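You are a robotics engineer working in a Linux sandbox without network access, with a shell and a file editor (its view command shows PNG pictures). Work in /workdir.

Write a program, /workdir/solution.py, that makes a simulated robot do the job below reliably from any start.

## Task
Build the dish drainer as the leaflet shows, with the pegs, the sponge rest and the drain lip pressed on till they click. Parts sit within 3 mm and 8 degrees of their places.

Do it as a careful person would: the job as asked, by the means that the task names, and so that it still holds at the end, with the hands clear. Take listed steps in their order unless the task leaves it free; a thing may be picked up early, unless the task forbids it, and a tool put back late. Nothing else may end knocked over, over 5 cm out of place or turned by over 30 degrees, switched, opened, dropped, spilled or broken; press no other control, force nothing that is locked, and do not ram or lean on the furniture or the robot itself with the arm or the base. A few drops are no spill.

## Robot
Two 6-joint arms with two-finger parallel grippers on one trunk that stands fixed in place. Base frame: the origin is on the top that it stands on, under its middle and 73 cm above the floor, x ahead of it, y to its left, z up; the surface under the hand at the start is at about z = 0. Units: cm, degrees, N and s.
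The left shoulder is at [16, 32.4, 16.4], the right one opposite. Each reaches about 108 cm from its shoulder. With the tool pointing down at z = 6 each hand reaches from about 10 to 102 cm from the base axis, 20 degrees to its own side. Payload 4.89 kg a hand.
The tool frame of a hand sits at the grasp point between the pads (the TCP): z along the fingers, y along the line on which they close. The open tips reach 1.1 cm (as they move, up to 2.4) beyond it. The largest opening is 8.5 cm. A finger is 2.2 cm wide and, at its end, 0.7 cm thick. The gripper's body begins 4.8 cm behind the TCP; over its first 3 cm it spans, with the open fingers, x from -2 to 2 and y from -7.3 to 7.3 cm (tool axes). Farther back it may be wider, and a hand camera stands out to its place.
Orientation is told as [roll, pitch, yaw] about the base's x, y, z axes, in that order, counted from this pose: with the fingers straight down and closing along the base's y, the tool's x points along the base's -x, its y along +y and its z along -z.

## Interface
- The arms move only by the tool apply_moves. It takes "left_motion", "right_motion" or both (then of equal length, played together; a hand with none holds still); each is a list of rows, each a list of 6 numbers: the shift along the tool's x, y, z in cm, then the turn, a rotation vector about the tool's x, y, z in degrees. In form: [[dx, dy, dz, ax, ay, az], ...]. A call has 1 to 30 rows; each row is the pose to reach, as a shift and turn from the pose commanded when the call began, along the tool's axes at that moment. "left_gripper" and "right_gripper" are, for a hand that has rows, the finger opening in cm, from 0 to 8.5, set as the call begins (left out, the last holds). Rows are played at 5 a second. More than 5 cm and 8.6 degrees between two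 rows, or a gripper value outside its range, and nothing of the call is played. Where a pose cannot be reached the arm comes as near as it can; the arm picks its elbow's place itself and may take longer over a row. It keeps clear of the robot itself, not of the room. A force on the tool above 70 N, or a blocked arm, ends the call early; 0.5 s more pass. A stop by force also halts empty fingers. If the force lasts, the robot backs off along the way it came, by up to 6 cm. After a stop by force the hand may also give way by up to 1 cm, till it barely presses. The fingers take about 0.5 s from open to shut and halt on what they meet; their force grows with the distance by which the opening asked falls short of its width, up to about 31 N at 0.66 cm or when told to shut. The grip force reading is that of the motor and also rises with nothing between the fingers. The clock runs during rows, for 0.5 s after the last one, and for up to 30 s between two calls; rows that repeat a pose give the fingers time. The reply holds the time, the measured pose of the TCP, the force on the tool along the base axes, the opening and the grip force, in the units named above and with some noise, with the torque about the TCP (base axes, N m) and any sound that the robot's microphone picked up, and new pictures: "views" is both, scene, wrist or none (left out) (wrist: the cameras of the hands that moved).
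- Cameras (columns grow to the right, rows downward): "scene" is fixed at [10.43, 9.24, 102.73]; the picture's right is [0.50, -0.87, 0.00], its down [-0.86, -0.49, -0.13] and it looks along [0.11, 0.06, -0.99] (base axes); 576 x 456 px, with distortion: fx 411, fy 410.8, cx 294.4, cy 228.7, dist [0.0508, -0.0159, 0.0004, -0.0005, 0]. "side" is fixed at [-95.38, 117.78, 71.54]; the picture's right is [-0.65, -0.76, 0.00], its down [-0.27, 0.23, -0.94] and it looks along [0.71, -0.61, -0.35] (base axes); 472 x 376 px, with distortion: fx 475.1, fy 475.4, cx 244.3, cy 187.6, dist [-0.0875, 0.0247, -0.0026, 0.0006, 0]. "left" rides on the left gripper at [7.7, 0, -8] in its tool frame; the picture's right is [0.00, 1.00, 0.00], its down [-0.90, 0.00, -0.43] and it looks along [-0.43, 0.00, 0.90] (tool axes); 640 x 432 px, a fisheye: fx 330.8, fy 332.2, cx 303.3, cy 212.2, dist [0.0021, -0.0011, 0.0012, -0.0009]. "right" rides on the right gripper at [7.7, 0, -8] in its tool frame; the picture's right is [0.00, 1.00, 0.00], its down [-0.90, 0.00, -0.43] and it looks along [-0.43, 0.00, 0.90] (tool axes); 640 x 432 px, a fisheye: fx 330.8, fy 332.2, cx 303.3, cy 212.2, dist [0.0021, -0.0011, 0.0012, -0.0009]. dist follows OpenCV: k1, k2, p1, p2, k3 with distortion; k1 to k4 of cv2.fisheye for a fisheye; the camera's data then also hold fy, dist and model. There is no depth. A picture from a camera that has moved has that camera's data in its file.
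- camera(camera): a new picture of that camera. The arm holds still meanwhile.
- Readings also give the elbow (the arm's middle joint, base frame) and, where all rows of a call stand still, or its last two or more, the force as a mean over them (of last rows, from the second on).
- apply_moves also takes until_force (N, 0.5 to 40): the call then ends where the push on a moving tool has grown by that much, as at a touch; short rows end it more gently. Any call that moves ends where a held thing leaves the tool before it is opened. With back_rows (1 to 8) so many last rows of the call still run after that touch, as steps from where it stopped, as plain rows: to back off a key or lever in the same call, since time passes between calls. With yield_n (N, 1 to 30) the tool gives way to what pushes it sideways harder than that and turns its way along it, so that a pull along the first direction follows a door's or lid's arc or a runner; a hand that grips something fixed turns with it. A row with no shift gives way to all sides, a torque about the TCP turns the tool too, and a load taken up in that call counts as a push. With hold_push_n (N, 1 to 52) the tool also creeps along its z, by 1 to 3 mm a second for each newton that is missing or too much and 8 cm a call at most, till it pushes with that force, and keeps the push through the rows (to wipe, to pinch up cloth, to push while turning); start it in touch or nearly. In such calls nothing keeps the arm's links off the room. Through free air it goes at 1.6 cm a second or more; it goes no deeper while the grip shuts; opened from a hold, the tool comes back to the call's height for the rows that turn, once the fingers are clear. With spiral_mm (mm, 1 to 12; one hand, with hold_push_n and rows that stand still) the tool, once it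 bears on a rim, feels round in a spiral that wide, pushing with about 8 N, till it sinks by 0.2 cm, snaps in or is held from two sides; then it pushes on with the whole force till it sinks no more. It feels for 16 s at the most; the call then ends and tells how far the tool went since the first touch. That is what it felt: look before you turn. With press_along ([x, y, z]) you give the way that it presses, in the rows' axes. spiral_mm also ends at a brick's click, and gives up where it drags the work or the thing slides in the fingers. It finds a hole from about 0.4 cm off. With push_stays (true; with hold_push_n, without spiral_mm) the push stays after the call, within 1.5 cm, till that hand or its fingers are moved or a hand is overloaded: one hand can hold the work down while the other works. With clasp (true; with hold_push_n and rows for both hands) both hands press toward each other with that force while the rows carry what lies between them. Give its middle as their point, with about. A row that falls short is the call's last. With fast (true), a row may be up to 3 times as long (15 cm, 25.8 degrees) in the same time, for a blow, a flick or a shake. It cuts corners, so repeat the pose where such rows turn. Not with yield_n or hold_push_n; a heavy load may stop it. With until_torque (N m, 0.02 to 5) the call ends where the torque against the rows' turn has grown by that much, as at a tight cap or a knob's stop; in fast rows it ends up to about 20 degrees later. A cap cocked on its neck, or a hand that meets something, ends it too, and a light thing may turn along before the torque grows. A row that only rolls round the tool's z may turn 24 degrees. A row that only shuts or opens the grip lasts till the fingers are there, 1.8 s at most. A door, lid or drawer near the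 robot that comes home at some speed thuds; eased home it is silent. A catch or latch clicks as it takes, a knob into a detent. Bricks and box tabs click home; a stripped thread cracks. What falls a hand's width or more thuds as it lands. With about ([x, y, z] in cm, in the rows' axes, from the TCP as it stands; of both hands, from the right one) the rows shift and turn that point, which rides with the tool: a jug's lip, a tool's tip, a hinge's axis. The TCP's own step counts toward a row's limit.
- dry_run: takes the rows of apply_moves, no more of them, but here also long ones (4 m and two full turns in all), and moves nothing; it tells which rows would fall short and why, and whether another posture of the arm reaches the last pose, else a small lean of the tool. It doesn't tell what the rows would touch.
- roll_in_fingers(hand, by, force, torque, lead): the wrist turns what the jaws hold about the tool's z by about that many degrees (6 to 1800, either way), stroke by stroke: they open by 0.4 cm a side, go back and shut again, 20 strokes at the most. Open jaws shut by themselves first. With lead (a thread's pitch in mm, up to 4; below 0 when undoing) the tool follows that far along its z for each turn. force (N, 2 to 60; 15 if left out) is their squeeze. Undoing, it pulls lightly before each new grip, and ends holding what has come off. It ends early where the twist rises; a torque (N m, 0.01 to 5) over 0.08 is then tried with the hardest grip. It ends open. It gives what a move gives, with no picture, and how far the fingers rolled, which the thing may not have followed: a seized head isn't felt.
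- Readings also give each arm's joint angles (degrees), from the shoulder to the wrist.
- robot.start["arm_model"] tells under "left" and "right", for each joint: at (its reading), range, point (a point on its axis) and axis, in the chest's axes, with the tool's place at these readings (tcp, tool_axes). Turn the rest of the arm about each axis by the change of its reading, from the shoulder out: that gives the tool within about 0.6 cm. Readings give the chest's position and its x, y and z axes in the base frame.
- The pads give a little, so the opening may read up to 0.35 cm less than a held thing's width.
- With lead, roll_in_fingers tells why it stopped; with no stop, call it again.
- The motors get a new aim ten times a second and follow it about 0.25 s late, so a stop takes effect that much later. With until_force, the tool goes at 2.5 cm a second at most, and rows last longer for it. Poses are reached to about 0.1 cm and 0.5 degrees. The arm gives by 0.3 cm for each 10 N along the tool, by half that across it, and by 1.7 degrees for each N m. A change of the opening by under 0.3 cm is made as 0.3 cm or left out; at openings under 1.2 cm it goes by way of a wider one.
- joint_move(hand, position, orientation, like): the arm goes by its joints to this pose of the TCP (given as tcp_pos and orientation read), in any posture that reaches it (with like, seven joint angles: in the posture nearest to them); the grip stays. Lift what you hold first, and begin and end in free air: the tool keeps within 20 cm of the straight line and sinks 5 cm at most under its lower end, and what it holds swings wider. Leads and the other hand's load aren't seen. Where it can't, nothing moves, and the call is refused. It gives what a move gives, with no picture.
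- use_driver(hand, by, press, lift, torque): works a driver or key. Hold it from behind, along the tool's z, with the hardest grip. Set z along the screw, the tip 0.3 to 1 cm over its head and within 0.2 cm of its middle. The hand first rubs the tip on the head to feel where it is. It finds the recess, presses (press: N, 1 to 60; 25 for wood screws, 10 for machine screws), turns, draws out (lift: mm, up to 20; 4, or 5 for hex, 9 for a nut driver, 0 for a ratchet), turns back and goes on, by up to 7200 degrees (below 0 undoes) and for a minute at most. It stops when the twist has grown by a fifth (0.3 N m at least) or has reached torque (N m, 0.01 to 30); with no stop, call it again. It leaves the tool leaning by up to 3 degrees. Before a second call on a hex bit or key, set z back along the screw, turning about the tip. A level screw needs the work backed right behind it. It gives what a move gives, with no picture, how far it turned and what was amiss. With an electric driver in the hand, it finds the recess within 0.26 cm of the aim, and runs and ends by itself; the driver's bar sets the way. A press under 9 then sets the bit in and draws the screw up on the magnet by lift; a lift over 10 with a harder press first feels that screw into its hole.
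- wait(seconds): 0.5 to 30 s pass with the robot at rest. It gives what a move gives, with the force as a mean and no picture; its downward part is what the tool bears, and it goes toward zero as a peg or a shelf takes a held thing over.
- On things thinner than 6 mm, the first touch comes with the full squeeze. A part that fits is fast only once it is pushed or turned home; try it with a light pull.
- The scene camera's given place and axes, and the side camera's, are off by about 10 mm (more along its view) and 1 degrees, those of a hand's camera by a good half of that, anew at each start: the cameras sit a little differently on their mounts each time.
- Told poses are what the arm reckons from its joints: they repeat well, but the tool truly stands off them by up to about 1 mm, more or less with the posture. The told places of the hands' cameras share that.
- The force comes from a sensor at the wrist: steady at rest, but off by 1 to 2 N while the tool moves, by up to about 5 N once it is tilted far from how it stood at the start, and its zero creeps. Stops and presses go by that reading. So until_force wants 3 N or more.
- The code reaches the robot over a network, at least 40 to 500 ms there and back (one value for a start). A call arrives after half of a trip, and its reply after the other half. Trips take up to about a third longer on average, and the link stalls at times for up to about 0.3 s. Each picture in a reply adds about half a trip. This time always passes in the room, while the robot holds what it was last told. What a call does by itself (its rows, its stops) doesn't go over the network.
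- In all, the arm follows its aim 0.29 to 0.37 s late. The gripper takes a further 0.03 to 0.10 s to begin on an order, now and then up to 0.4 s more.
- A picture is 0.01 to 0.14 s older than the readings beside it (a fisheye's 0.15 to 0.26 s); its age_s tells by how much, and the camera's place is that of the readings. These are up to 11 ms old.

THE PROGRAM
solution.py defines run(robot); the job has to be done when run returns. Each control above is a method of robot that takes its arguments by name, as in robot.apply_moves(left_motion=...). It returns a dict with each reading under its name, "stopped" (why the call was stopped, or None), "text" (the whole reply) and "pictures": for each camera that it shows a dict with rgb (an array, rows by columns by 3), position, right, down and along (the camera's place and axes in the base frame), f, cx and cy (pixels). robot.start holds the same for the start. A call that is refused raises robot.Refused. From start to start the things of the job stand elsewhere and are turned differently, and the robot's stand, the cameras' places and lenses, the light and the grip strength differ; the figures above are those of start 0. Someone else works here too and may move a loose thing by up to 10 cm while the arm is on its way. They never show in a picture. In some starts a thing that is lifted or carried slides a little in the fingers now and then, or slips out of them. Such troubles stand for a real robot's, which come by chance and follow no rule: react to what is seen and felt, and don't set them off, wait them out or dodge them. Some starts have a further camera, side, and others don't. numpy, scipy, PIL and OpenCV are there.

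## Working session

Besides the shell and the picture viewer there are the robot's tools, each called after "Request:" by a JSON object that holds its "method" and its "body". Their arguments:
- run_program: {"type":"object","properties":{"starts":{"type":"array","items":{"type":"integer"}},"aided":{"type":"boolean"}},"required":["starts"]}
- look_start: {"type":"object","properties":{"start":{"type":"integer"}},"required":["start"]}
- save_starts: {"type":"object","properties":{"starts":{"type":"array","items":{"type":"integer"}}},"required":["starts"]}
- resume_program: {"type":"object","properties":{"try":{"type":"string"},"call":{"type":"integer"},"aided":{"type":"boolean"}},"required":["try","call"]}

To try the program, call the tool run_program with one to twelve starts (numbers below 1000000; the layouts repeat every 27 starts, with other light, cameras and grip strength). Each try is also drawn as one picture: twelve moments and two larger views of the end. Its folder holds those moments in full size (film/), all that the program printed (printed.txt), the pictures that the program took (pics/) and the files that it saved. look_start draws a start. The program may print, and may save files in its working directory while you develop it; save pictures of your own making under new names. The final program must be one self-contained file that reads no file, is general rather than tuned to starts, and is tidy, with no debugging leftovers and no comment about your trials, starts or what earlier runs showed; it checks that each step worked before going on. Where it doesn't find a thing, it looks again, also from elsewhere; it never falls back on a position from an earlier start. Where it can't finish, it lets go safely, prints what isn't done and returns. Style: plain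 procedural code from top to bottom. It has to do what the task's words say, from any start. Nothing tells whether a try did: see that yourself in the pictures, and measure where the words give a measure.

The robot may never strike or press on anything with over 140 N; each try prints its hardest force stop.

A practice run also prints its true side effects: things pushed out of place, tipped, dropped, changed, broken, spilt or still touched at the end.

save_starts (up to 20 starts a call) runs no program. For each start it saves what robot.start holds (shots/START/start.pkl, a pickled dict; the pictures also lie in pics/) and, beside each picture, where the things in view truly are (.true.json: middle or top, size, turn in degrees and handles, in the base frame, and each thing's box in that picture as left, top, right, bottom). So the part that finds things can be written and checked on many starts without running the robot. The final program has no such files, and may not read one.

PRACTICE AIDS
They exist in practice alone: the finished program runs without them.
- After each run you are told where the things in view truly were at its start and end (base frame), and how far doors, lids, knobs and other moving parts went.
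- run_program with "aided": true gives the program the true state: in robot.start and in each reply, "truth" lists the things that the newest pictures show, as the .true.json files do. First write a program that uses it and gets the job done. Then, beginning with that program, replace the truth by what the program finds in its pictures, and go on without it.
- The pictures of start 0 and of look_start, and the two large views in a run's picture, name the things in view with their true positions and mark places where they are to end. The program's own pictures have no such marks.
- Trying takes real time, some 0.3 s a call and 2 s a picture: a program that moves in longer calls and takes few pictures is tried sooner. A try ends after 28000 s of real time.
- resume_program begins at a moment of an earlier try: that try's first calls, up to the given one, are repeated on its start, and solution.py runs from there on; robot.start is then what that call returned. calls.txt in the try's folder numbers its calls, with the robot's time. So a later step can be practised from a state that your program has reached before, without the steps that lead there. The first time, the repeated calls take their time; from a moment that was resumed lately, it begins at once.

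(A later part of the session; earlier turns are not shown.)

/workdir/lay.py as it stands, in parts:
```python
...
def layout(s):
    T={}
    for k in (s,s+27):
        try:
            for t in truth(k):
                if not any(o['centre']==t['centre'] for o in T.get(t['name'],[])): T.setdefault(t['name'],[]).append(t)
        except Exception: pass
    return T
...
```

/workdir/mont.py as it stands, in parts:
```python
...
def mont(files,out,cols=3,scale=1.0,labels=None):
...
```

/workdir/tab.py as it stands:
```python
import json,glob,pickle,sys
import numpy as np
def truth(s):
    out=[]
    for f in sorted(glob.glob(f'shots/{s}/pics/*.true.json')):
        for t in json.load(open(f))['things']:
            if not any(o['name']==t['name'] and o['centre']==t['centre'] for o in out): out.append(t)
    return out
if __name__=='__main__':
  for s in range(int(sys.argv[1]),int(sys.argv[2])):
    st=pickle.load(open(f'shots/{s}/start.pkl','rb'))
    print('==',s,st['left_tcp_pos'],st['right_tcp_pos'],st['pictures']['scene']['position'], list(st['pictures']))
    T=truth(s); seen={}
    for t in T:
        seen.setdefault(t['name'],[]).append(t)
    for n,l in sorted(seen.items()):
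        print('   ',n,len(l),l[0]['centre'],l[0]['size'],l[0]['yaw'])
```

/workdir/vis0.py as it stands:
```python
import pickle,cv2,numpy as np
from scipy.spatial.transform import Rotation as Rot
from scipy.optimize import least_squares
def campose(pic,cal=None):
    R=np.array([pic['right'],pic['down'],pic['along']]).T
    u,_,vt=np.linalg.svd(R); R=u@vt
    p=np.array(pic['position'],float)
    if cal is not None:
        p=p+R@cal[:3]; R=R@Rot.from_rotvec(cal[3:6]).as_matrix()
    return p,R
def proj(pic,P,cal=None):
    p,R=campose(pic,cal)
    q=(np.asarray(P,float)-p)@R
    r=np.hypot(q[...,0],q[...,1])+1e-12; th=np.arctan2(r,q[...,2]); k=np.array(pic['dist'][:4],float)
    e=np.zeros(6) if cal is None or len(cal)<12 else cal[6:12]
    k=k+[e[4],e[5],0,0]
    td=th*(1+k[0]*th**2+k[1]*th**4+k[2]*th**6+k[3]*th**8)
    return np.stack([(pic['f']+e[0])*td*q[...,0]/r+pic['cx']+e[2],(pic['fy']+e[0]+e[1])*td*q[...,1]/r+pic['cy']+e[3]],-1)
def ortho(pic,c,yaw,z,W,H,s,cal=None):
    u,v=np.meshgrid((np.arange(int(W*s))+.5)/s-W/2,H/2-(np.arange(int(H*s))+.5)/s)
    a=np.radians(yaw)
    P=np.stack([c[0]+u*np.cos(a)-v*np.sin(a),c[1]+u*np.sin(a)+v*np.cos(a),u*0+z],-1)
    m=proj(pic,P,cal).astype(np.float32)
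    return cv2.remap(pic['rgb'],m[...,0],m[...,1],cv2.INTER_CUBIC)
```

View /workdir/v/a.png

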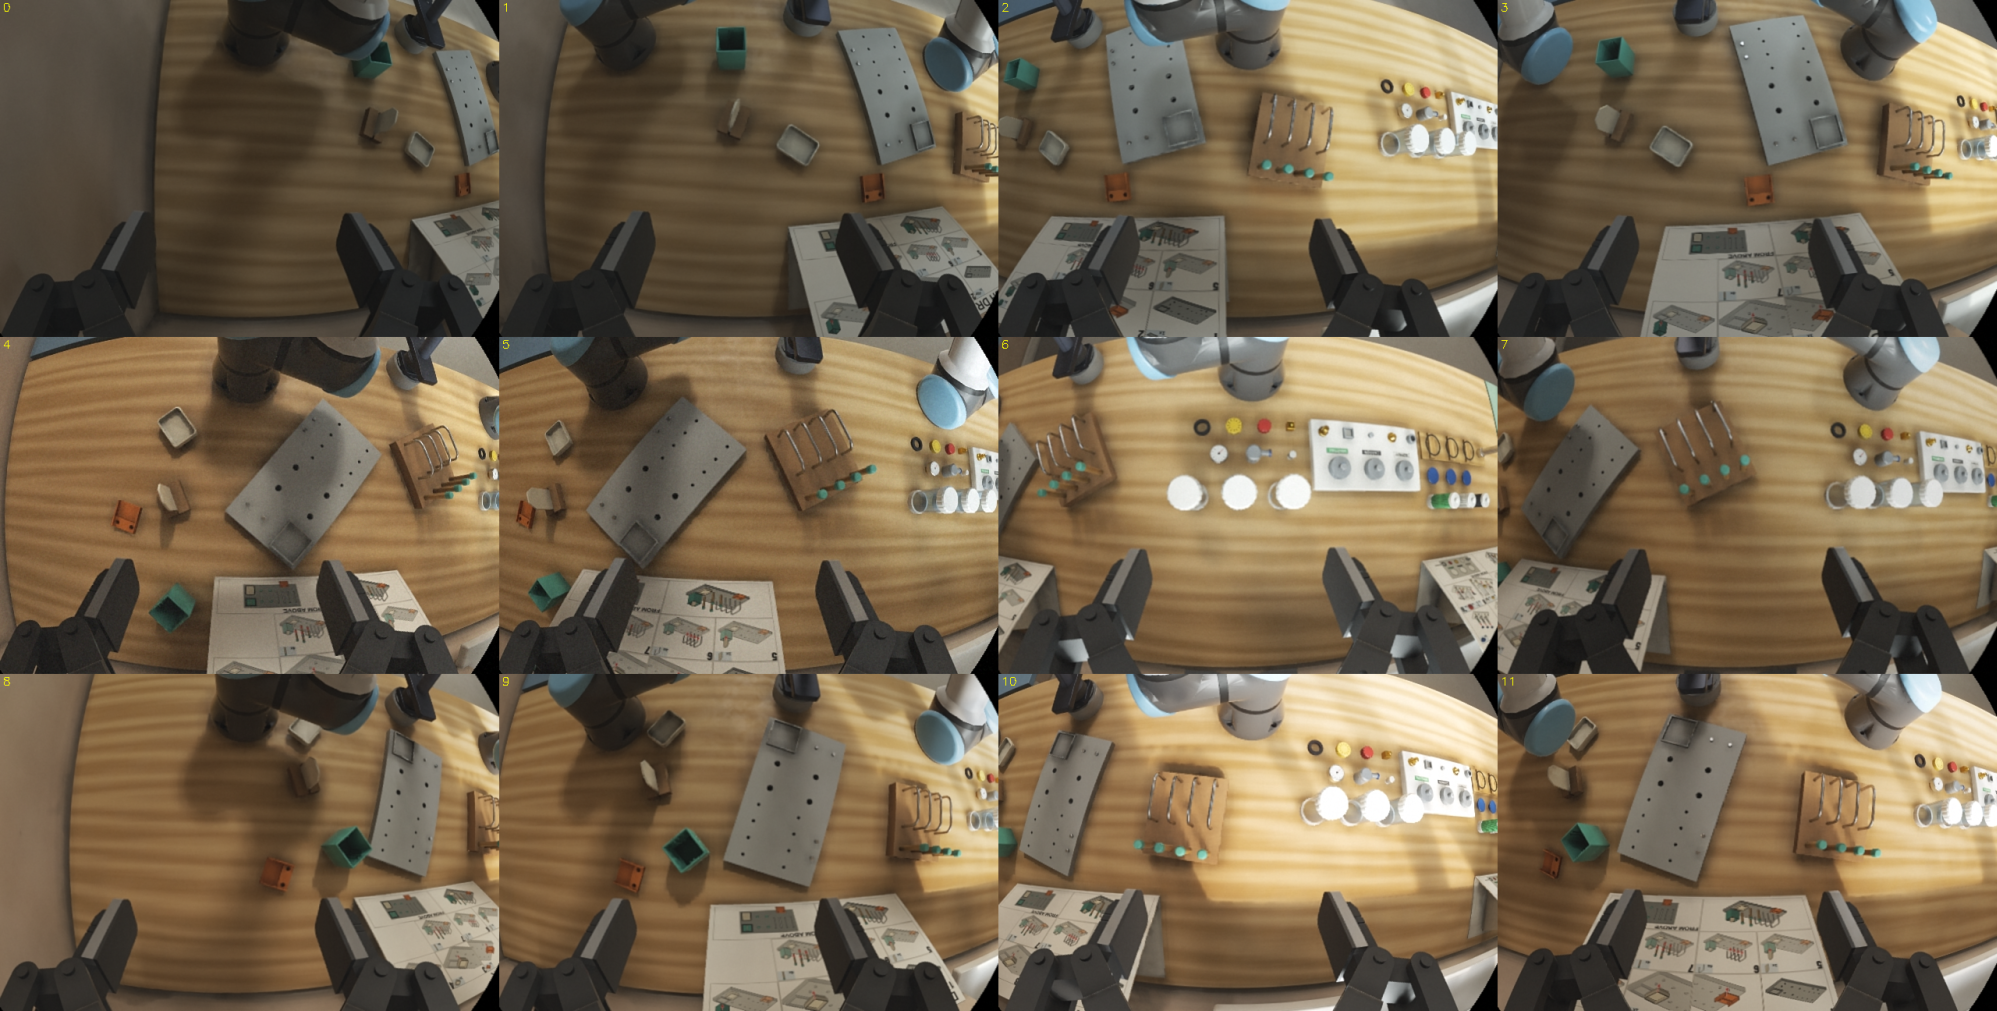

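```bash
cd /workdir
python3 - <<'E'
from vis0 import *
from lay import layout
import glob
np.set_printoptions(precision=2,suppress=True,linewidth=170)
st={}
for s in (0,1,2,3,4,5,6,7,9,10,11,12):
    L=pickle.load(open(f'runs/006_start{s}/log.pkl','rb')); T=layout(s)
    for l in L:
        im=cv2.GaussianBlur(l['pic']['rgb'].astype(np.float32),(0,0),1)+6
        f=np.dstack([np.log(im.mean(2)),np.log(im[...,0]/im[...,1]),np.log(im[...,2]/im[...,1])])
        reg=f[60:260,120:520].reshape(-1,3); wood=reg[(reg[:,1]-reg[:,2])>0.3]; med=np.median(wood,0)
        st.setdefault('woodmed',[]).append(med)
        def samp(n,P):
            u,v=proj(l['pic'],P)
            if 80<u<540 and 30<v<265: st.setdefault(n,[]).append(np.r_[f[int(v),int(u)],f[int(v),int(u)]-med])
        samp('base',np.r_[T['drainer base'][0]['centre'][:2],2]+[1.2,1.2,0])
        samp('lip',T['drain lip'][0]['centre']); samp('rest',T['sponge rest'][0]['centre']); samp('holder',np.array(T['cutlery holder'][0]['centre']))
        samp('div',np.array(T['cutlery divider'][0]['centre'])+[0,0,1])
        for t in T['bottle peg']: samp('pegtop',np.r_[t['centre'][:2],11.6])
        if 'packing block' in T: samp('pack',np.r_[T['packing block'][0]['centre'][:2],3.2])
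        for k in range(30):
            q=wood[np.random.randint(len(wood))]; st.setdefault('wood',[]).append(np.r_[q,q-med])
for n,v in st.items():
    v=np.array(v); print(n,len(v)); print(np.percentile(v,[2,20,50,80,98],axis=0).T.ravel().reshape(-1,5)[[0,1,2,4,5] if v.shape[1]>3 else [0,1,2]].ravel())
E
```

```text
woodmed 48
[ 4.22  4.46  4.62  4.9   5.13  0.11  0.17  0.21  0.25  0.27 -0.43 -0.39 -0.35 -0.31 -0.25]
rest 26
[ 4.37  4.68  4.83  4.96  5.07  0.01  0.02  0.04  0.08  0.11 -0.22 -0.19 -0.14 -0.11 -0.09 -0.21 -0.19 -0.17 -0.16 -0.14  0.17  0.19  0.2   0.23  0.26]
holder 29
[ 3.19  3.36  3.67  4.19  5.08 -0.55 -0.42 -0.28 -0.17 -0.13 -0.23 -0.16 -0.09 -0.07  0.07 -0.7  -0.63 -0.49 -0.39 -0.36  0.12  0.21  0.25  0.3   0.38]
div 25
[ 4.02  4.27  4.55  4.82  5.07  0.03  0.07  0.11  0.17  0.22 -0.31 -0.27 -0.2  -0.15 -0.1  -0.17 -0.13 -0.11 -0.05 -0.03  0.09  0.1   0.14  0.17  0.23]
wood 1440
[ 3.9   4.33  4.62  4.96  5.28  0.09  0.15  0.21  0.25  0.32 -0.47 -0.4  -0.34 -0.29 -0.21 -0.1  -0.04 -0.    0.03  0.08 -0.08 -0.03  0.    0.04  0.14]
base 37
[ 4.46  4.62  4.81  4.96  5.1  -0.06 -0.04  0.01  0.05  0.07 -0.14 -0.1  -0.04 -0.02  0.05 -0.25 -0.22 -0.21 -0.18 -0.14  0.26  0.28  0.29  0.32  0.34]
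lip 23
[ 3.9   3.97  4.17  4.32  4.48  0.45  0.48  0.52  0.55  0.58 -0.56 -0.51 -0.47 -0.43 -0.38  0.23  0.27  0.29  0.32  0.36 -0.21 -0.17 -0.11 -0.06  0.02]
pegtop 100
[ 4.22  4.46  4.77  5.05  5.2  -0.51 -0.45 -0.35  0.14  0.24 -0.42 -0.29 -0.17 -0.07 -0.02 -0.69 -0.64 -0.54 -0.08  0.07 -0.08  0.05  0.2   0.25  0.26]
pack 25
[ 4.31  4.47  4.63  4.84  5.04  0.12  0.16  0.21  0.28  0.32 -0.42 -0.36 -0.31 -0.23 -0.15 -0.11 -0.03  0.03  0.06  0.1  -0.03 -0.01  0.02  0.12  0.22]
```

```bash
cd /workdir && ls && cat explib.py
```

```text
ba.py
ba2.py
cal8.pkl
cal8b.pkl
explib.py
geo.py
lay.py
mont.py
pics
runs
shots
solution.py
start0
tab.py
v
vis0.py
import numpy as np, cv2, json, pickle, time
from scipy.spatial.transform import Rotation as Rot
R0=np.diag([-1.,1,-1])
def ori(r,p,y): return Rot.from_euler('xyz',[r,p,y],degrees=True).as_matrix()@R0
S={}
def init(robot):
    S['robot']=robot; S['last']=robot.start; S['n']=0; S['log']=[]
def pose(h):
    r=S['last']; return np.array(r[h+'_tcp_pos'],float), ori(*r[h+'_orientation'])
def call(**k):
    r=S['robot'].apply_moves(**k); S['last']=r
    if r['stopped']: print('stopped',r['stopped'])
    return r
def goto(h,p,R,grip=None,step=4.5,**k):
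    while True:
        p0,Ra=pose(h)
        d=Ra.T@(np.array(p,float)-p0); w=Rot.from_matrix(Ra.T@R).as_rotvec(degrees=True)
        n=int(max(1,np.ceil(np.linalg.norm(d)/step),np.ceil(np.linalg.norm(w)/8)))
        rows=[list(np.r_[d,w]*(i+1)/n) for i in range(min(n,30))]
        a={h+'_motion':rows}
        if grip is not None: a[h+'_gripper']=grip
        r=call(**a,**k)
        if n<=30 or r['stopped']: return r
def shot(h,tag=''):
    r=S['robot'].camera(camera=h)
    pic=r['pictures'][h]
    S['log'].append(dict(tag=tag,cam=h,pic=pic,last={k:v for k,v in S['last'].items() if k!='pictures'},truth=r.get('truth')))
    return pic
def save(): pickle.dump(S['log'],open('log.pkl','wb'))
CAMP=np.array([7.7,0,-8.]); CAMZ=np.array([-0.431,0,0.9023])
def lookat(h,target,dist,R):
    p=np.array(target,float)-R@(CAMP+CAMZ*dist)
    return goto(h,p,R)
def settle(h,n=3):
    return call(**{h+'_motion':[[0]*6]*n})
def view(h,target,dist,yaw,pitch,tag,roll=0):
    R=Rot.from_euler('z',yaw,degrees=True).as_matrix()@ori(roll,pitch,0)
    p=np.array(target,float)-R@(CAMP+CAMZ*dist)
    goto(h,p,R); settle(h); return shot(h,tag)
def up(h,z):
    p,R=pose(h); goto(h,[p[0],p[1],max(z,p[2])],R)
def rows_to(h,poses):
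    p0,Ra=pose(h)
    return [list(np.r_[Ra.T@(np.array(p,float)-p0),Rot.from_matrix(Ra.T@R).as_rotvec(degrees=True)]) for p,R in poses]
def dry(h,poses):
    try:
        r=S['robot'].dry_run(**{h+'_motion':rows_to(h,poses)})
        return r['text']
    except S['robot'].Refused as e: return 'REFUSED '+str(e)
```

```bash
cd /workdir && cat vis0.py ba2.py lay.py mont.py geo.py tab.py
```

```text
import pickle,cv2,numpy as np
from scipy.spatial.transform import Rotation as Rot
from scipy.optimize import least_squares
def campose(pic,cal=None):
    R=np.array([pic['right'],pic['down'],pic['along']]).T
    u,_,vt=np.linalg.svd(R); R=u@vt
    p=np.array(pic['position'],float)
    if cal is not None:
        p=p+R@cal[:3]; R=R@Rot.from_rotvec(cal[3:6]).as_matrix()
    return p,R
def proj(pic,P,cal=None):
    p,R=campose(pic,cal)
    q=(np.asarray(P,float)-p)@R
    r=np.hypot(q[...,0],q[...,1])+1e-12; th=np.arctan2(r,q[...,2]); k=np.array(pic['dist'][:4],float)
    e=np.zeros(6) if cal is None or len(cal)<12 else cal[6:12]
    k=k+[e[4],e[5],0,0]
    td=th*(1+k[0]*th**2+k[1]*th**4+k[2]*th**6+k[3]*th**8)
    return np.stack([(pic['f']+e[0])*td*q[...,0]/r+pic['cx']+e[2],(pic['fy']+e[0]+e[1])*td*q[...,1]/r+pic['cy']+e[3]],-1)
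def ortho(pic,c,yaw,z,W,H,s,cal=None):
    u,v=np.meshgrid((np.arange(int(W*s))+.5)/s-W/2,H/2-(np.arange(int(H*s))+.5)/s)
    a=np.radians(yaw)
    P=np.stack([c[0]+u*np.cos(a)-v*np.sin(a),c[1]+u*np.sin(a)+v*np.cos(a),u*0+z],-1)
    m=proj(pic,P,cal).astype(np.float32)
    return cv2.remap(pic['rgb'],m[...,0],m[...,1],cv2.INTER_CUBIC)
from vis0 import *
from scipy.ndimage import map_coordinates, gaussian_filter
L=pickle.load(open('runs/004_start8/log.pkl','rb'))
H0=np.array([[u,v] for v in (5.9,-2.5) for u in (-13.8,-10.4,-7.0,-3.6)]+[[u,v] for v in (4.8,-3.7) for u in (0.2,5.7)])
RAD=np.array([.34]*8+[.63]*4)
def world(x,H,z):
    a=x[2]; return np.c_[x[0]+H[:,0]*np.cos(a)-H[:,1]*np.sin(a),x[1]+H[:,0]*np.sin(a)+H[:,1]*np.cos(a),np.full(len(H),z)]
def measure(pic,c,r,cal):
    g=pic['rgb'].astype(np.float32).mean(2)
    s=np.linspace(-1.3,1.3,53); U,V=np.meshgrid(s,s)
    m=proj(pic,c+np.stack([U,V,0*U],-1),cal)
    if m.min()<2 or m[...,0].max()>638 or m[...,1].max()>430: return None
    p=map_coordinates(g,[m[...,1],m[...,0]],order=1)
    q=gaussian_filter(p,r*20*.6); i=np.unravel_index(q.argmin(),q.shape); c=c+[U[i],V[i],0]
    for it in range(3):
        a=np.linspace(0,2*np.pi,32,endpoint=False); t=np.linspace(r-.25,r+.25,41)
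        D=np.c_[np.cos(a),np.sin(a),0*a]
        m=proj(pic,c+D[:,None]*t[None,:,None],cal)
        p=map_coordinates(g,[m[...,1],m[...,0]],order=3)
        d=np.gradient(gaussian_filter(p,(0,2)),axis=1); 
        w=np.maximum(d-0.5*d.max(1,keepdims=True),0); e=(w*t).sum(1)/(w.sum(1)+1e-9)
        A=np.c_[D[:,:2],np.ones(32)]; x=np.linalg.lstsq(A,e,rcond=None)[0]; c=c+[x[0],x[1],0]
    if (A@x-e).std()>0.03 or abs(x[2]-r)>.1: return None
    return proj(pic,c,cal),x[2]
V=[l for l in L if l['tag'] in ('base','cutlery holder','pack','cutlery divider')]
cal={'left':np.zeros(12),'right':np.zeros(12)}; x=np.array([34,3.9,np.pi]); H=H0.copy(); z=2.0
cal,z,H,x=pickle.load(open('cal8.pkl','rb'))
for mode in (6,6,12):
    obs=[]
    for k,l in enumerate(V):
        W=world(x,H,z)
        for j in range(12):
            m=measure(l['pic'],W[j],RAD[j],cal[l['cam']])
            if m: obs.append((k,j,m[0],m[1]))
    def unpack(p):
        c={'left':np.r_[p[0:mode],np.zeros(12-mode)],'right':np.r_[p[12:12+mode],np.zeros(12-mode)]}
        return c,p[24],p[25:49].reshape(12,2)
    def res(p):
        c,z,H=unpack(p); W=world(x,H,z)
        pr=[proj(l['pic'],W,c[l['cam']]) for l in V]
        return np.r_[np.concatenate([pr[k][j]-m for k,j,m,_ in obs]),p[:24]*1e-3]
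    s=least_squares(res,np.r_[cal['left'],cal['right'],z,H.ravel()],loss='soft_l1',f_scale=.5)
    cal,z,H=unpack(s.x); np.set_printoptions(precision=3,suppress=True,linewidth=150)
    r=s.fun[:-24].reshape(-1,2)
    print(mode,len(obs),'rms',r.std(),'z',z); print(cal); print(H.T)
    print([round(np.mean([o[3] for o in obs if o[1]==j]),3) for j in range(12)])
    for k in range(len(V) if mode==12 else 0):
        q=r[[o[0]==k for o in obs]]; print(k,V[k]['cam'],len(q),q.mean(0),q.std(0),end=' | ' if k%2==0 else '\n')
    if mode==6: pickle.dump((cal,z,H,x),open('cal8b.pkl','wb'))
from tab import truth
import numpy as np
F={'L':np.array([6,42.]),'R':np.array([6,-42.])}
def layout(s):
    T={}
    for k in (s,s+27):
        try:
            for t in truth(k):
                if not any(o['centre']==t['centre'] for o in T.get(t['name'],[])): T.setdefault(t['name'],[]).append(t)
        except Exception: pass
    return T
if __name__=='__main__':
  for s in range(27):
    T=layout(s); b=T['drainer base'][0]; a=np.radians(b['yaw']); M=np.array([[np.cos(a),-np.sin(a)],[np.sin(a),np.cos(a)]])
    W=lambda u,v: np.array(b['centre'][:2])+M@[u,v]
    out=f'{s:2d} '
    def rr(ps): 
        return '/'.join('%2.0f-%2.0f'%(min(np.linalg.norm(p-F[h]) for p in ps),max(np.linalg.norm(p-F[h]) for p in ps)) if len(ps)>1 else '%2.0f'%np.linalg.norm(ps[0]-F[h]) for h in 'LR')
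    for n,pl in (('drain lip',[W(-8.6,-8.5)]),('sponge rest',[W(12.4,-4.5)]),('cutlery holder',[W(12.4,5.2)]),('cutlery divider',[W(12.4,5.2)]),('plate hoop',[W(u,1.5) for u in (-13.7,-3.5)]),('bottle peg',[W(u,v) for u in (.35,5.85) for v in (4.5,-4)])):
        pk=[np.array(t['centre'][:2]) for t in T[n]]
        out+=f"| {n.split()[1][:4]} {rr(pk)}>{rr(pl)}"+('M%.0f'%min(np.linalg.norm(p) for p in pk+pl) if min(np.linalg.norm(p) for p in pk+pl)<15 else '')+' '
    print(out)
import sys,cv2,numpy as np
def mont(files,out,cols=3,scale=1.0,labels=None):
    ims=[cv2.imread(f) if isinstance(f,str) else f for f in files]
    h=max(i.shape[0] for i in ims); w=max(i.shape[1] for i in ims)
    rows=(len(ims)+cols-1)//cols
    M=np.zeros((rows*h,cols*w,3),np.uint8)
    for k,i in enumerate(ims):
        r,c=divmod(k,cols); M[r*h:r*h+i.shape[0],c*w:c*w+i.shape[1]]=i
        lab=labels[k] if labels else (files[k][-28:] if isinstance(files[k],str) else str(k))
        cv2.putText(M,str(lab),(c*w+3,r*h+14),0,0.5,(0,255,255),1)
    if scale!=1: M=cv2.resize(M,None,fx=scale,fy=scale,interpolation=cv2.INTER_AREA if scale<1 else cv2.INTER_CUBIC)
    cv2.imwrite(out,M)
if __name__=='__main__':
    mont(sys.argv[4:],sys.argv[1],int(sys.argv[2]),float(sys.argv[3]))
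from vis0 import *
from mont import mont
L=pickle.load(open('runs/004_start8/log.pkl','rb'))
cal,z,H,x=pickle.load(open('cal8b.pkl','rb'))
def plane(l,o,eu,ev,W,Hh,s,grid=1.0,gam=.75):
    u,v=np.meshgrid((np.arange(int(W*s))+.5)/s-W/2,Hh/2-(np.arange(int(Hh*s))+.5)/s)
    P=np.array(o)+u[...,None]*np.array(eu)+v[...,None]*np.array(ev)
    m=proj(l['pic'],P,cal[l['cam']]).astype(np.float32)
    im=cv2.remap(l['pic']['rgb'],m[...,0],m[...,1],cv2.INTER_CUBIC)[:,:,::-1]
    im=(255*(im/255.)**gam).astype(np.uint8).copy()
    for a in np.arange(-int(W/2),int(W/2)+1,grid):
        for b in np.arange(-int(Hh/2),int(Hh/2)+1,grid):
            cv2.circle(im,(int((a+W/2)*s),int((Hh/2-b)*s)),2 if (a==0 or b==0) else 1,(0,0,255) if a==0 and b==0 else (255,255,0),-1)
    return im
def ax(yaw):
    a=np.radians(yaw); return np.array([np.cos(a),np.sin(a),0]),np.array([-np.sin(a),np.cos(a),0]),np.array([0,0,1.])
import json,glob,pickle,sys
import numpy as np
def truth(s):
    out=[]
    for f in sorted(glob.glob(f'shots/{s}/pics/*.true.json')):
        for t in json.load(open(f))['things']:
            if not any(o['name']==t['name'] and o['centre']==t['centre'] for o in out): out.append(t)
    return out
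if __name__=='__main__':
  for s in range(int(sys.argv[1]),int(sys.argv[2])):
    st=pickle.load(open(f'shots/{s}/start.pkl','rb'))
    print('==',s,st['left_tcp_pos'],st['right_tcp_pos'],st['pictures']['scene']['position'], list(st['pictures']))
    T=truth(s); seen={}
    for t in T:
        seen.setdefault(t['name'],[]).append(t)
    for n,l in sorted(seen.items()):
        print('   ',n,len(l),l[0]['centre'],l[0]['size'],l[0]['yaw'])
```

View /workdir/start0/pics/000_scene.png

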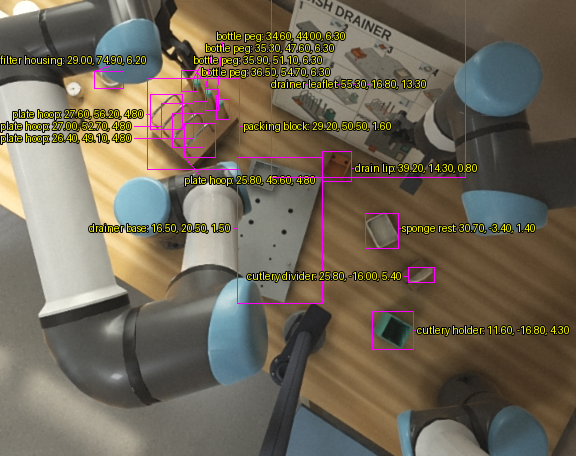

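```bash
cd /workdir && python lay.py && python - <<'E'
from lay import *
for s in (10,8):
    T=layout(s)
    for n,l in T.items():
        for t in l: print(s,{k:v for k,v in t.items() if k!='box'})
E
ls v runs
```

```text
 0 | lip 43/65>32/52M14 | rest 52/46>33/66 | hold 59/26>25/74 | divi 61/33>25/74 | hoop 20-26/90-101>22-24/60-63 | peg 29-33/91-101>20-29/60-70 
 1 | lip 67/20>25/68 | rest 56/47>44/50 | hold 32/54>50/55 | divi 67/43>50/55 | hoop 26-28/84-95>30-36/67-77 | peg 35-36/87-97>34-44/56-65 
 2 | lip 114/40>73/17 | rest 99/20>88/31 | hold 110/51>84/38 | divi 103/32>84/38 | hoop 39-50/43-50>63-71/27-28 | peg 40-50/50-57>73-82/24-34 
 3 | lip 99/23>55/36 | rest 97/43>76/26 | hold 58/26>79/35 | divi 94/30>79/35 | hoop 25-33/53-64>53-62/39-46 | peg 33-39/52-63>64-72/29-39 
 4 | lip 82/15>34/55 | rest 67/22>51/34 | hold 72/34>58/32 | divi 82/26>58/32 | hoop 22-26/70-80>40-45/48-58 | peg 31-34/72-82>43-53/38-45 
 5 | lip 86/36>50/54 | rest 71/14>38/48 | hold 71/36>46/39M13 | divi 74/20>46/39M13 | hoop 24-28/69-80>52-60/43-47 | peg 33-36/71-82>42-52/39-48 
 6 | lip 81/19>47/40 | rest 80/29>58/51 | hold 71/41>52/59 | divi 66-66/32-32>52/59 | hoop 20-24/68-78>36-42/50-51 | peg 29-32/68-79>43-53/47-56 
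 7 | lip 70/22>35/50M14 | rest 55/35>38/62 | hold 61/46>31/70 | divi 67/38>31/70 | hoop 21-27/84-95>26-26/58-61 | peg 30-34/82-93>25-35/57-67 
 8 | lip 86/16>47/66 | rest 69/27>37/53 | hold 63/44>46/44 | divi 76/35>46/44 | hoop 31-33/71-81>51-58/54-61 | peg 40-42/69-79>41-51/47-57 
 9 | lip 90/38>44/42 | rest 77/15>66/23 | hold 65/47>69/29 | divi 86/25>69/29 | hoop 20-27/62-73>45-53/40-50 | peg 29-33/63-74>54-63/29-38 
10 | lip 97-97/45-45>44/43 | rest 91/29>65/25 | hold 58/54>68/32 | divi 80/32>68/32 | hoop 30-39/62-70>43-52/42-51 | peg 35-44/69-76>54-62/31-40 
11 | lip 84/28>51/49 | rest 73/25>49/36M15 | hold 76/35>59/26 | divi 88/38>59/26 | hoop 20-25/65-76>59-63/38-45 | peg 29-32/65-76>51-60/30-40 
12 | lip 76/20>47/38 | rest 84/42>65/35 | hold 86/16>63/44 | divi 79/30>63/44 | hoop 28-35/67-76>39-48/44-49 | peg 35-42/73-81>51-59/36-46 
13 | lip 54/43>28/74 | rest 47/40>21/63 | hold 67/48>31/54 | divi 68/37>31/54 | hoop 19-20/84-94>32-38/63-68 | peg 28-28/89-98>23-33/56-66 
14 | lip 82/19>59/35 | rest 57/47>39/53 | hold 72/28>34/52 | divi 87/36>34/52 | hoop 15-25/63-73>50-60/26-37 | peg 20-28/68-77>40-49/40-47M14 
15 | lip 80/21>33/52 | rest 68/39>55/31 | hold 70/24>58/33 | divi 79/36>58/33 | hoop 30-34/74-84>34-42/47-58 | peg 39-42/78-88>43-52/37-44 
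16 | lip 70/15>27/64 | rest 57/33>47/45 | hold 64/41>52/49 | divi 73/32>52/49 | hoop 21-23/78-88>31-37/62-71 | peg 30-32/81-91>37-46/51-59 
17 | lip 92/39>46/40M15 | rest 64/39>52/51 | hold 59/29>46/59 | divi 76/45>46/59 | hoop 19-25/70-80>35-38/50-51M13 | peg 27-32/73-83>38-48/46-56 
18 | lip 49/49>24/73 | rest 54/57>20/65 | hold 43/47>29/55M14 | divi 69/37>29/55M14 | hoop 20-25/84-94>29-35/62-66 | peg 28-32/83-94>20-30/57-66 
19 | lip 61/24>51/42 | rest 55/56>33/62 | hold 70/40>26/62 | divi 74/26>26/62 | hoop 25-27/77-88>41-51/35-46 | peg 34-35/77-87>32-41/50-55 
20 | lip 75/16>43/45 | rest 68/41>50/58 | hold 54/33>43/66 | divi 75/26>43/66 | hoop 17-25/66-77>32-36/54-56 | peg 25-31/70-80>35-45/52-62 
21 | lip 55/60>59/39 | rest 86/55>37/52 | hold 83/14>37/48M13 | divi 78/27>37/48M13 | hoop 34-37/73-83>52-63/28-36 | peg 43-45/76-86>43-49/38-47M14 
22 | lip 66/20>28/74 | rest 78/32>29/57 | hold 57/46>38/50 | divi 64/38>38/50 | hoop 29-30/87-97>35-39/64-72 | peg 38-39/90-100>28-37/55-65 
23 | lip 74/20>36/59 | rest 66/18>46/39M14 | hold 84/47>55/34 | divi 79/35>55/34 | hoop 28-32/73-83>46-46/50-60 | peg 37-40/77-87>42-52/40-49 
24 | lip 73/53>38/63 | rest 59/26>31/54 | hold 72/24>41/44M12 | divi 66/36>41/44M12 | hoop 19-23/67-77>43-49/52-57 | peg 28-31/66-77>34-44/46-56 
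25 | lip 84/18>43/43 | rest 84/41>64/31 | hold 75/29>64/40 | divi 89/29>64/40 | hoop 20-23/66-77>38-48/46-53 | peg 29-31/64-75>52-58/35-46 
26 | lip 62/22>68/43 | rest 48/38>54/60 | hold 82/21>45/58 | divi 84/37>45/58 | hoop 27-33/68-78>58-65/33-43 | peg 35-40/72-81>49-60/46-54 
10 {'name': 'drainer base', 'centre': [25.5, -9.3, 1.5], 'size': [32.0, 18.0, 2.9], 'yaw': -91.0, 'tilt': 0, 'foot_top_z': [0.0, 2.9]}
10 {'name': 'plate hoop', 'centre': [29.6, 23.9, 4.8], 'size': [0.6, 9.2, 8.9], 'yaw': -70.0, 'tilt': 0, 'foot_top_z': [0.4, 9.3]}
10 {'name': 'plate hoop', 'centre': [30.8, 20.5, 4.8], 'size': [0.6, 9.2, 8.9], 'yaw': -70.0, 'tilt': 0, 'foot_top_z': [0.4, 9.3]}
10 {'name': 'plate hoop', 'centre': [32.1, 17.2, 4.8], 'size': [0.6, 9.2, 8.9], 'yaw': -70.0, 'tilt': 0, 'foot_top_z': [0.4, 9.3]}
10 {'name': 'plate hoop', 'centre': [33.3, 13.8, 4.8], 'size': [0.6, 9.2, 8.9], 'yaw': -70.0, 'tilt': 0, 'foot_top_z': [0.4, 9.3]}
10 {'name': 'cutlery holder', 'centre': [43.2, -3.0, 4.3], 'size': [5.6, 5.6, 8.5], 'yaw': 135.0, 'tilt': 0, 'foot_top_z': [0.0, 8.5]}
10 {'name': 'cutlery divider', 'centre': [36.3, -31.9, 5.4], 'size': [0.4, 4.9, 10.0], 'yaw': -87.0, 'tilt': 0, 'foot_top_z': [0.4, 10.4]}
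10 {'name': 'bottle peg', 'centre': [38.0, 27.1, 6.3], 'size': [1.6, 1.6, 11.8], 'yaw': 110.0, 'tilt': 0, 'foot_top_z': [0.4, 12.2]}
10 {'name': 'bottle peg', 'centre': [39.3, 23.7, 6.3], 'size': [1.6, 1.6, 11.8], 'yaw': 110.0, 'tilt': 0, 'foot_top_z': [0.4, 12.2]}
10 {'name': 'bottle peg', 'centre': [40.5, 20.3, 6.3], 'size': [1.6, 1.6, 11.8], 'yaw': 110.0, 'tilt': 0, 'foot_top_z': [0.4, 12.2]}
10 {'name': 'bottle peg', 'centre': [41.8, 16.9, 6.3], 'size': [1.6, 1.6, 11.8], 'yaw': 110.0, 'tilt': 0, 'foot_top_z': [0.4, 12.2]}
10 {'name': 'sponge rest', 'centre': [35.2, -44.7, 1.4], 'size': [5.6, 7.4, 2.7], 'yaw': 49.0, 'tilt': 0, 'foot_top_z': [0.0, 2.7]}
10 {'name': 'drain lip', 'centre': [50.9, -44.1, 0.8], 'size': [5.4, 5.7, 1.6], 'yaw': 149.0, 'tilt': 0, 'foot_top_z': [0.0, 1.6]}
10 {'name': 'drain lip', 'centre': [50.8, -44.1, 0.8], 'size': [5.4, 5.7, 1.6], 'yaw': 149.0, 'tilt': 0, 'foot_top_z': [0.0, 1.6]}
10 {'name': 'drainer leaflet', 'centre': [60.7, -8.4, 13.3], 'size': [42.0, 19.3, 26.5], 'yaw': -89.0, 'tilt': 0, 'foot_top_z': [0.0, 26.5]}
10 {'name': 'slotted block', 'centre': [36.3, -31.9, 1.2], 'size': [5.0, 6.4, 2.4], 'yaw': -87.0, 'tilt': 0, 'foot_top_z': [0.0, 2.4]}
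10 {'name': 'packing block', 'centre': [33.8, 19.8, 1.6], 'size': [15.0, 16.7, 3.2], 'yaw': -70.0, 'tilt': 0, 'foot_top_z': [0.0, 3.2]}
10 {'name': 'packing block', 'centre': [33.8, 19.7, 1.6], 'size': [15.0, 16.7, 3.2], 'yaw': -70.0, 'tilt': 0, 'foot_top_z': [0.0, 3.2]}
8 {'name': 'drainer base', 'centre': [34.0, 3.9, 1.5], 'size': [32.0, 18.0, 2.9], 'yaw': -180.0, 'tilt': 0, 'foot_top_z': [0.0, 2.9]}
8 {'name': 'plate hoop', 'centre': [37.9, 32.7, 4.8], 'size': [0.6, 9.2, 8.9], 'yaw': -127.0, 'tilt': 0, 'foot_top_z': [0.4, 9.3]}
8 {'name': 'plate hoop', 'centre': [35.7, 29.8, 4.8], 'size': [0.6, 9.2, 8.9], 'yaw': -127.0, 'tilt': 0, 'foot_top_z': [0.4, 9.3]}
8 {'name': 'plate hoop', 'centre': [33.5, 26.9, 4.8], 'size': [0.6, 9.2, 8.9], 'yaw': -127.0, 'tilt': 0, 'foot_top_z': [0.4, 9.3]}
8 {'name': 'plate hoop', 'centre': [31.4, 24.1, 4.8], 'size': [0.6, 9.2, 8.9], 'yaw': -127.0, 'tilt': 0, 'foot_top_z': [0.4, 9.3]}
8 {'name': 'cutlery holder', 'centre': [38.4, -12.2, 4.3], 'size': [5.6, 5.6, 8.5], 'yaw': -165.0, 'tilt': 0, 'foot_top_z': [0.0, 8.5]}
8 {'name': 'cutlery divider', 'centre': [38.0, -27.4, 5.4], 'size': [0.4, 4.9, 10.0], 'yaw': -89.0, 'tilt': 0, 'foot_top_z': [0.4, 10.4]}
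8 {'name': 'bottle peg', 'centre': [45.1, 27.2, 6.3], 'size': [1.6, 1.6, 11.8], 'yaw': 53.0, 'tilt': 0, 'foot_top_z': [0.4, 12.2]}
8 {'name': 'bottle peg', 'centre': [42.9, 24.3, 6.3], 'size': [1.6, 1.6, 11.8], 'yaw': 53.0, 'tilt': 0, 'foot_top_z': [0.4, 12.2]}
8 {'name': 'bottle peg', 'centre': [40.7, 21.5, 6.3], 'size': [1.6, 1.6, 11.8], 'yaw': 53.0, 'tilt': 0, 'foot_top_z': [0.4, 12.2]}
8 {'name': 'bottle peg', 'centre': [38.5, 18.6, 6.3], 'size': [1.6, 1.6, 11.8], 'yaw': 53.0, 'tilt': 0, 'foot_top_z': [0.4, 12.2]}
8 {'name': 'sponge rest', 'centre': [25.7, -24.0, 1.4], 'size': [5.6, 7.4, 2.7], 'yaw': 78.0, 'tilt': 0, 'foot_top_z': [0.0, 2.7]}
8 {'name': 'drain lip', 'centre': [21.8, -42.2, 0.8], 'size': [5.4, 5.7, 1.6], 'yaw': 58.0, 'tilt': 0, 'foot_top_z': [0.0, 1.6]}
8 {'name': 'drainer leaflet', 'centre': [61.9, -5.0, 13.3], 'size': [42.0, 19.3, 26.5], 'yaw': -90.0, 'tilt': 0, 'foot_top_z': [0.0, 26.5]}
8 {'name': 'slotted block', 'centre': [38.0, -27.4, 1.2], 'size': [5.0, 6.4, 2.4], 'yaw': -89.0, 'tilt': 0, 'foot_top_z': [0.0, 2.4]}
8 {'name': 'packing block', 'centre': [36.7, 26.8, 1.6], 'size': [15.0, 16.7, 3.2], 'yaw': -127.0, 'tilt': 0, 'foot_top_z': [0.0, 3.2]}
runs:
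003_start8
004_start8
005_start8
006_start0
006_start1
006_start10
006_start11
006_start12
006_start2
006_start3
006_start4
006_start5
006_start6
006_start7
006_start9

v:
a.png
b.png
c.png
d.png
```

```bash
cd /workdir && python - <<'E'
import pickle,cv2,numpy as np
from mont import mont
L=pickle.load(open('runs/004_start8/log.pkl','rb'))
print([(i,l['tag'],l['cam']) for i,l in enumerate(L)][::3])
K=pickle.load(open('runs/003_start8/log.pkl','rb'))
print([(i,l['tag'],l['cam']) for i,l in enumerate(K)])
pick=[]
for tag in ('base','drain lip','sponge rest','cutlery holder','cutlery divider','pack'):
    l=[x for x in L if x['tag']==tag]
    pick.append(l[len(l)//2]['pic']['rgb'][:,:,::-1])
mont(pick,'v/a.png',3,0.8)
E
```

```text
[(0, 'base', 'right'), (3, 'base', 'right'), (6, 'base', 'right'), (9, 'base', 'right'), (12, 'base', 'right'), (15, 'drain lip', 'right'), (18, 'drain lip', 'right'), (21, 'drain lip', 'right'), (24, 'sponge rest', 'right'), (27, 'sponge rest', 'right'), (30, 'sponge rest', 'right'), (33, 'cutlery holder', 'right'), (36, 'cutlery holder', 'right'), (39, 'cutlery holder', 'right'), (42, 'cutlery divider', 'right'), (45, 'cutlery divider', 'right'), (48, 'cutlery divider', 'right'), (51, 'mast', 'right'), (54, 'pack', 'left'), (57, 'pack', 'left'), (60, 'pack', 'left'), (63, 'base', 'left'), (66, 'base', 'left'), (69, 'base', 'left')]
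[(0, 'leaf', 'right'), (1, 'leaf', 'right'), (2, 'leaf', 'right'), (3, 'leaf', 'right'), (4, 'leaf', 'right'), (5, 'leaf', 'right'), (6, 'leaf', 'right'), (7, 'leaf', 'right'), (8, 'leaf', 'right'), (9, 'leaf', 'right'), (10, 'leaf', 'right'), (11, 'leaf', 'right'), (12, '', 'scene'), (13, 'top', 'right'), (14, 'top', 'right'), (15, 'top', 'right'), (16, 'top', 'right'), (17, 'top', 'right'), (18, 'top', 'right'), (19, 'top', 'right')]
```

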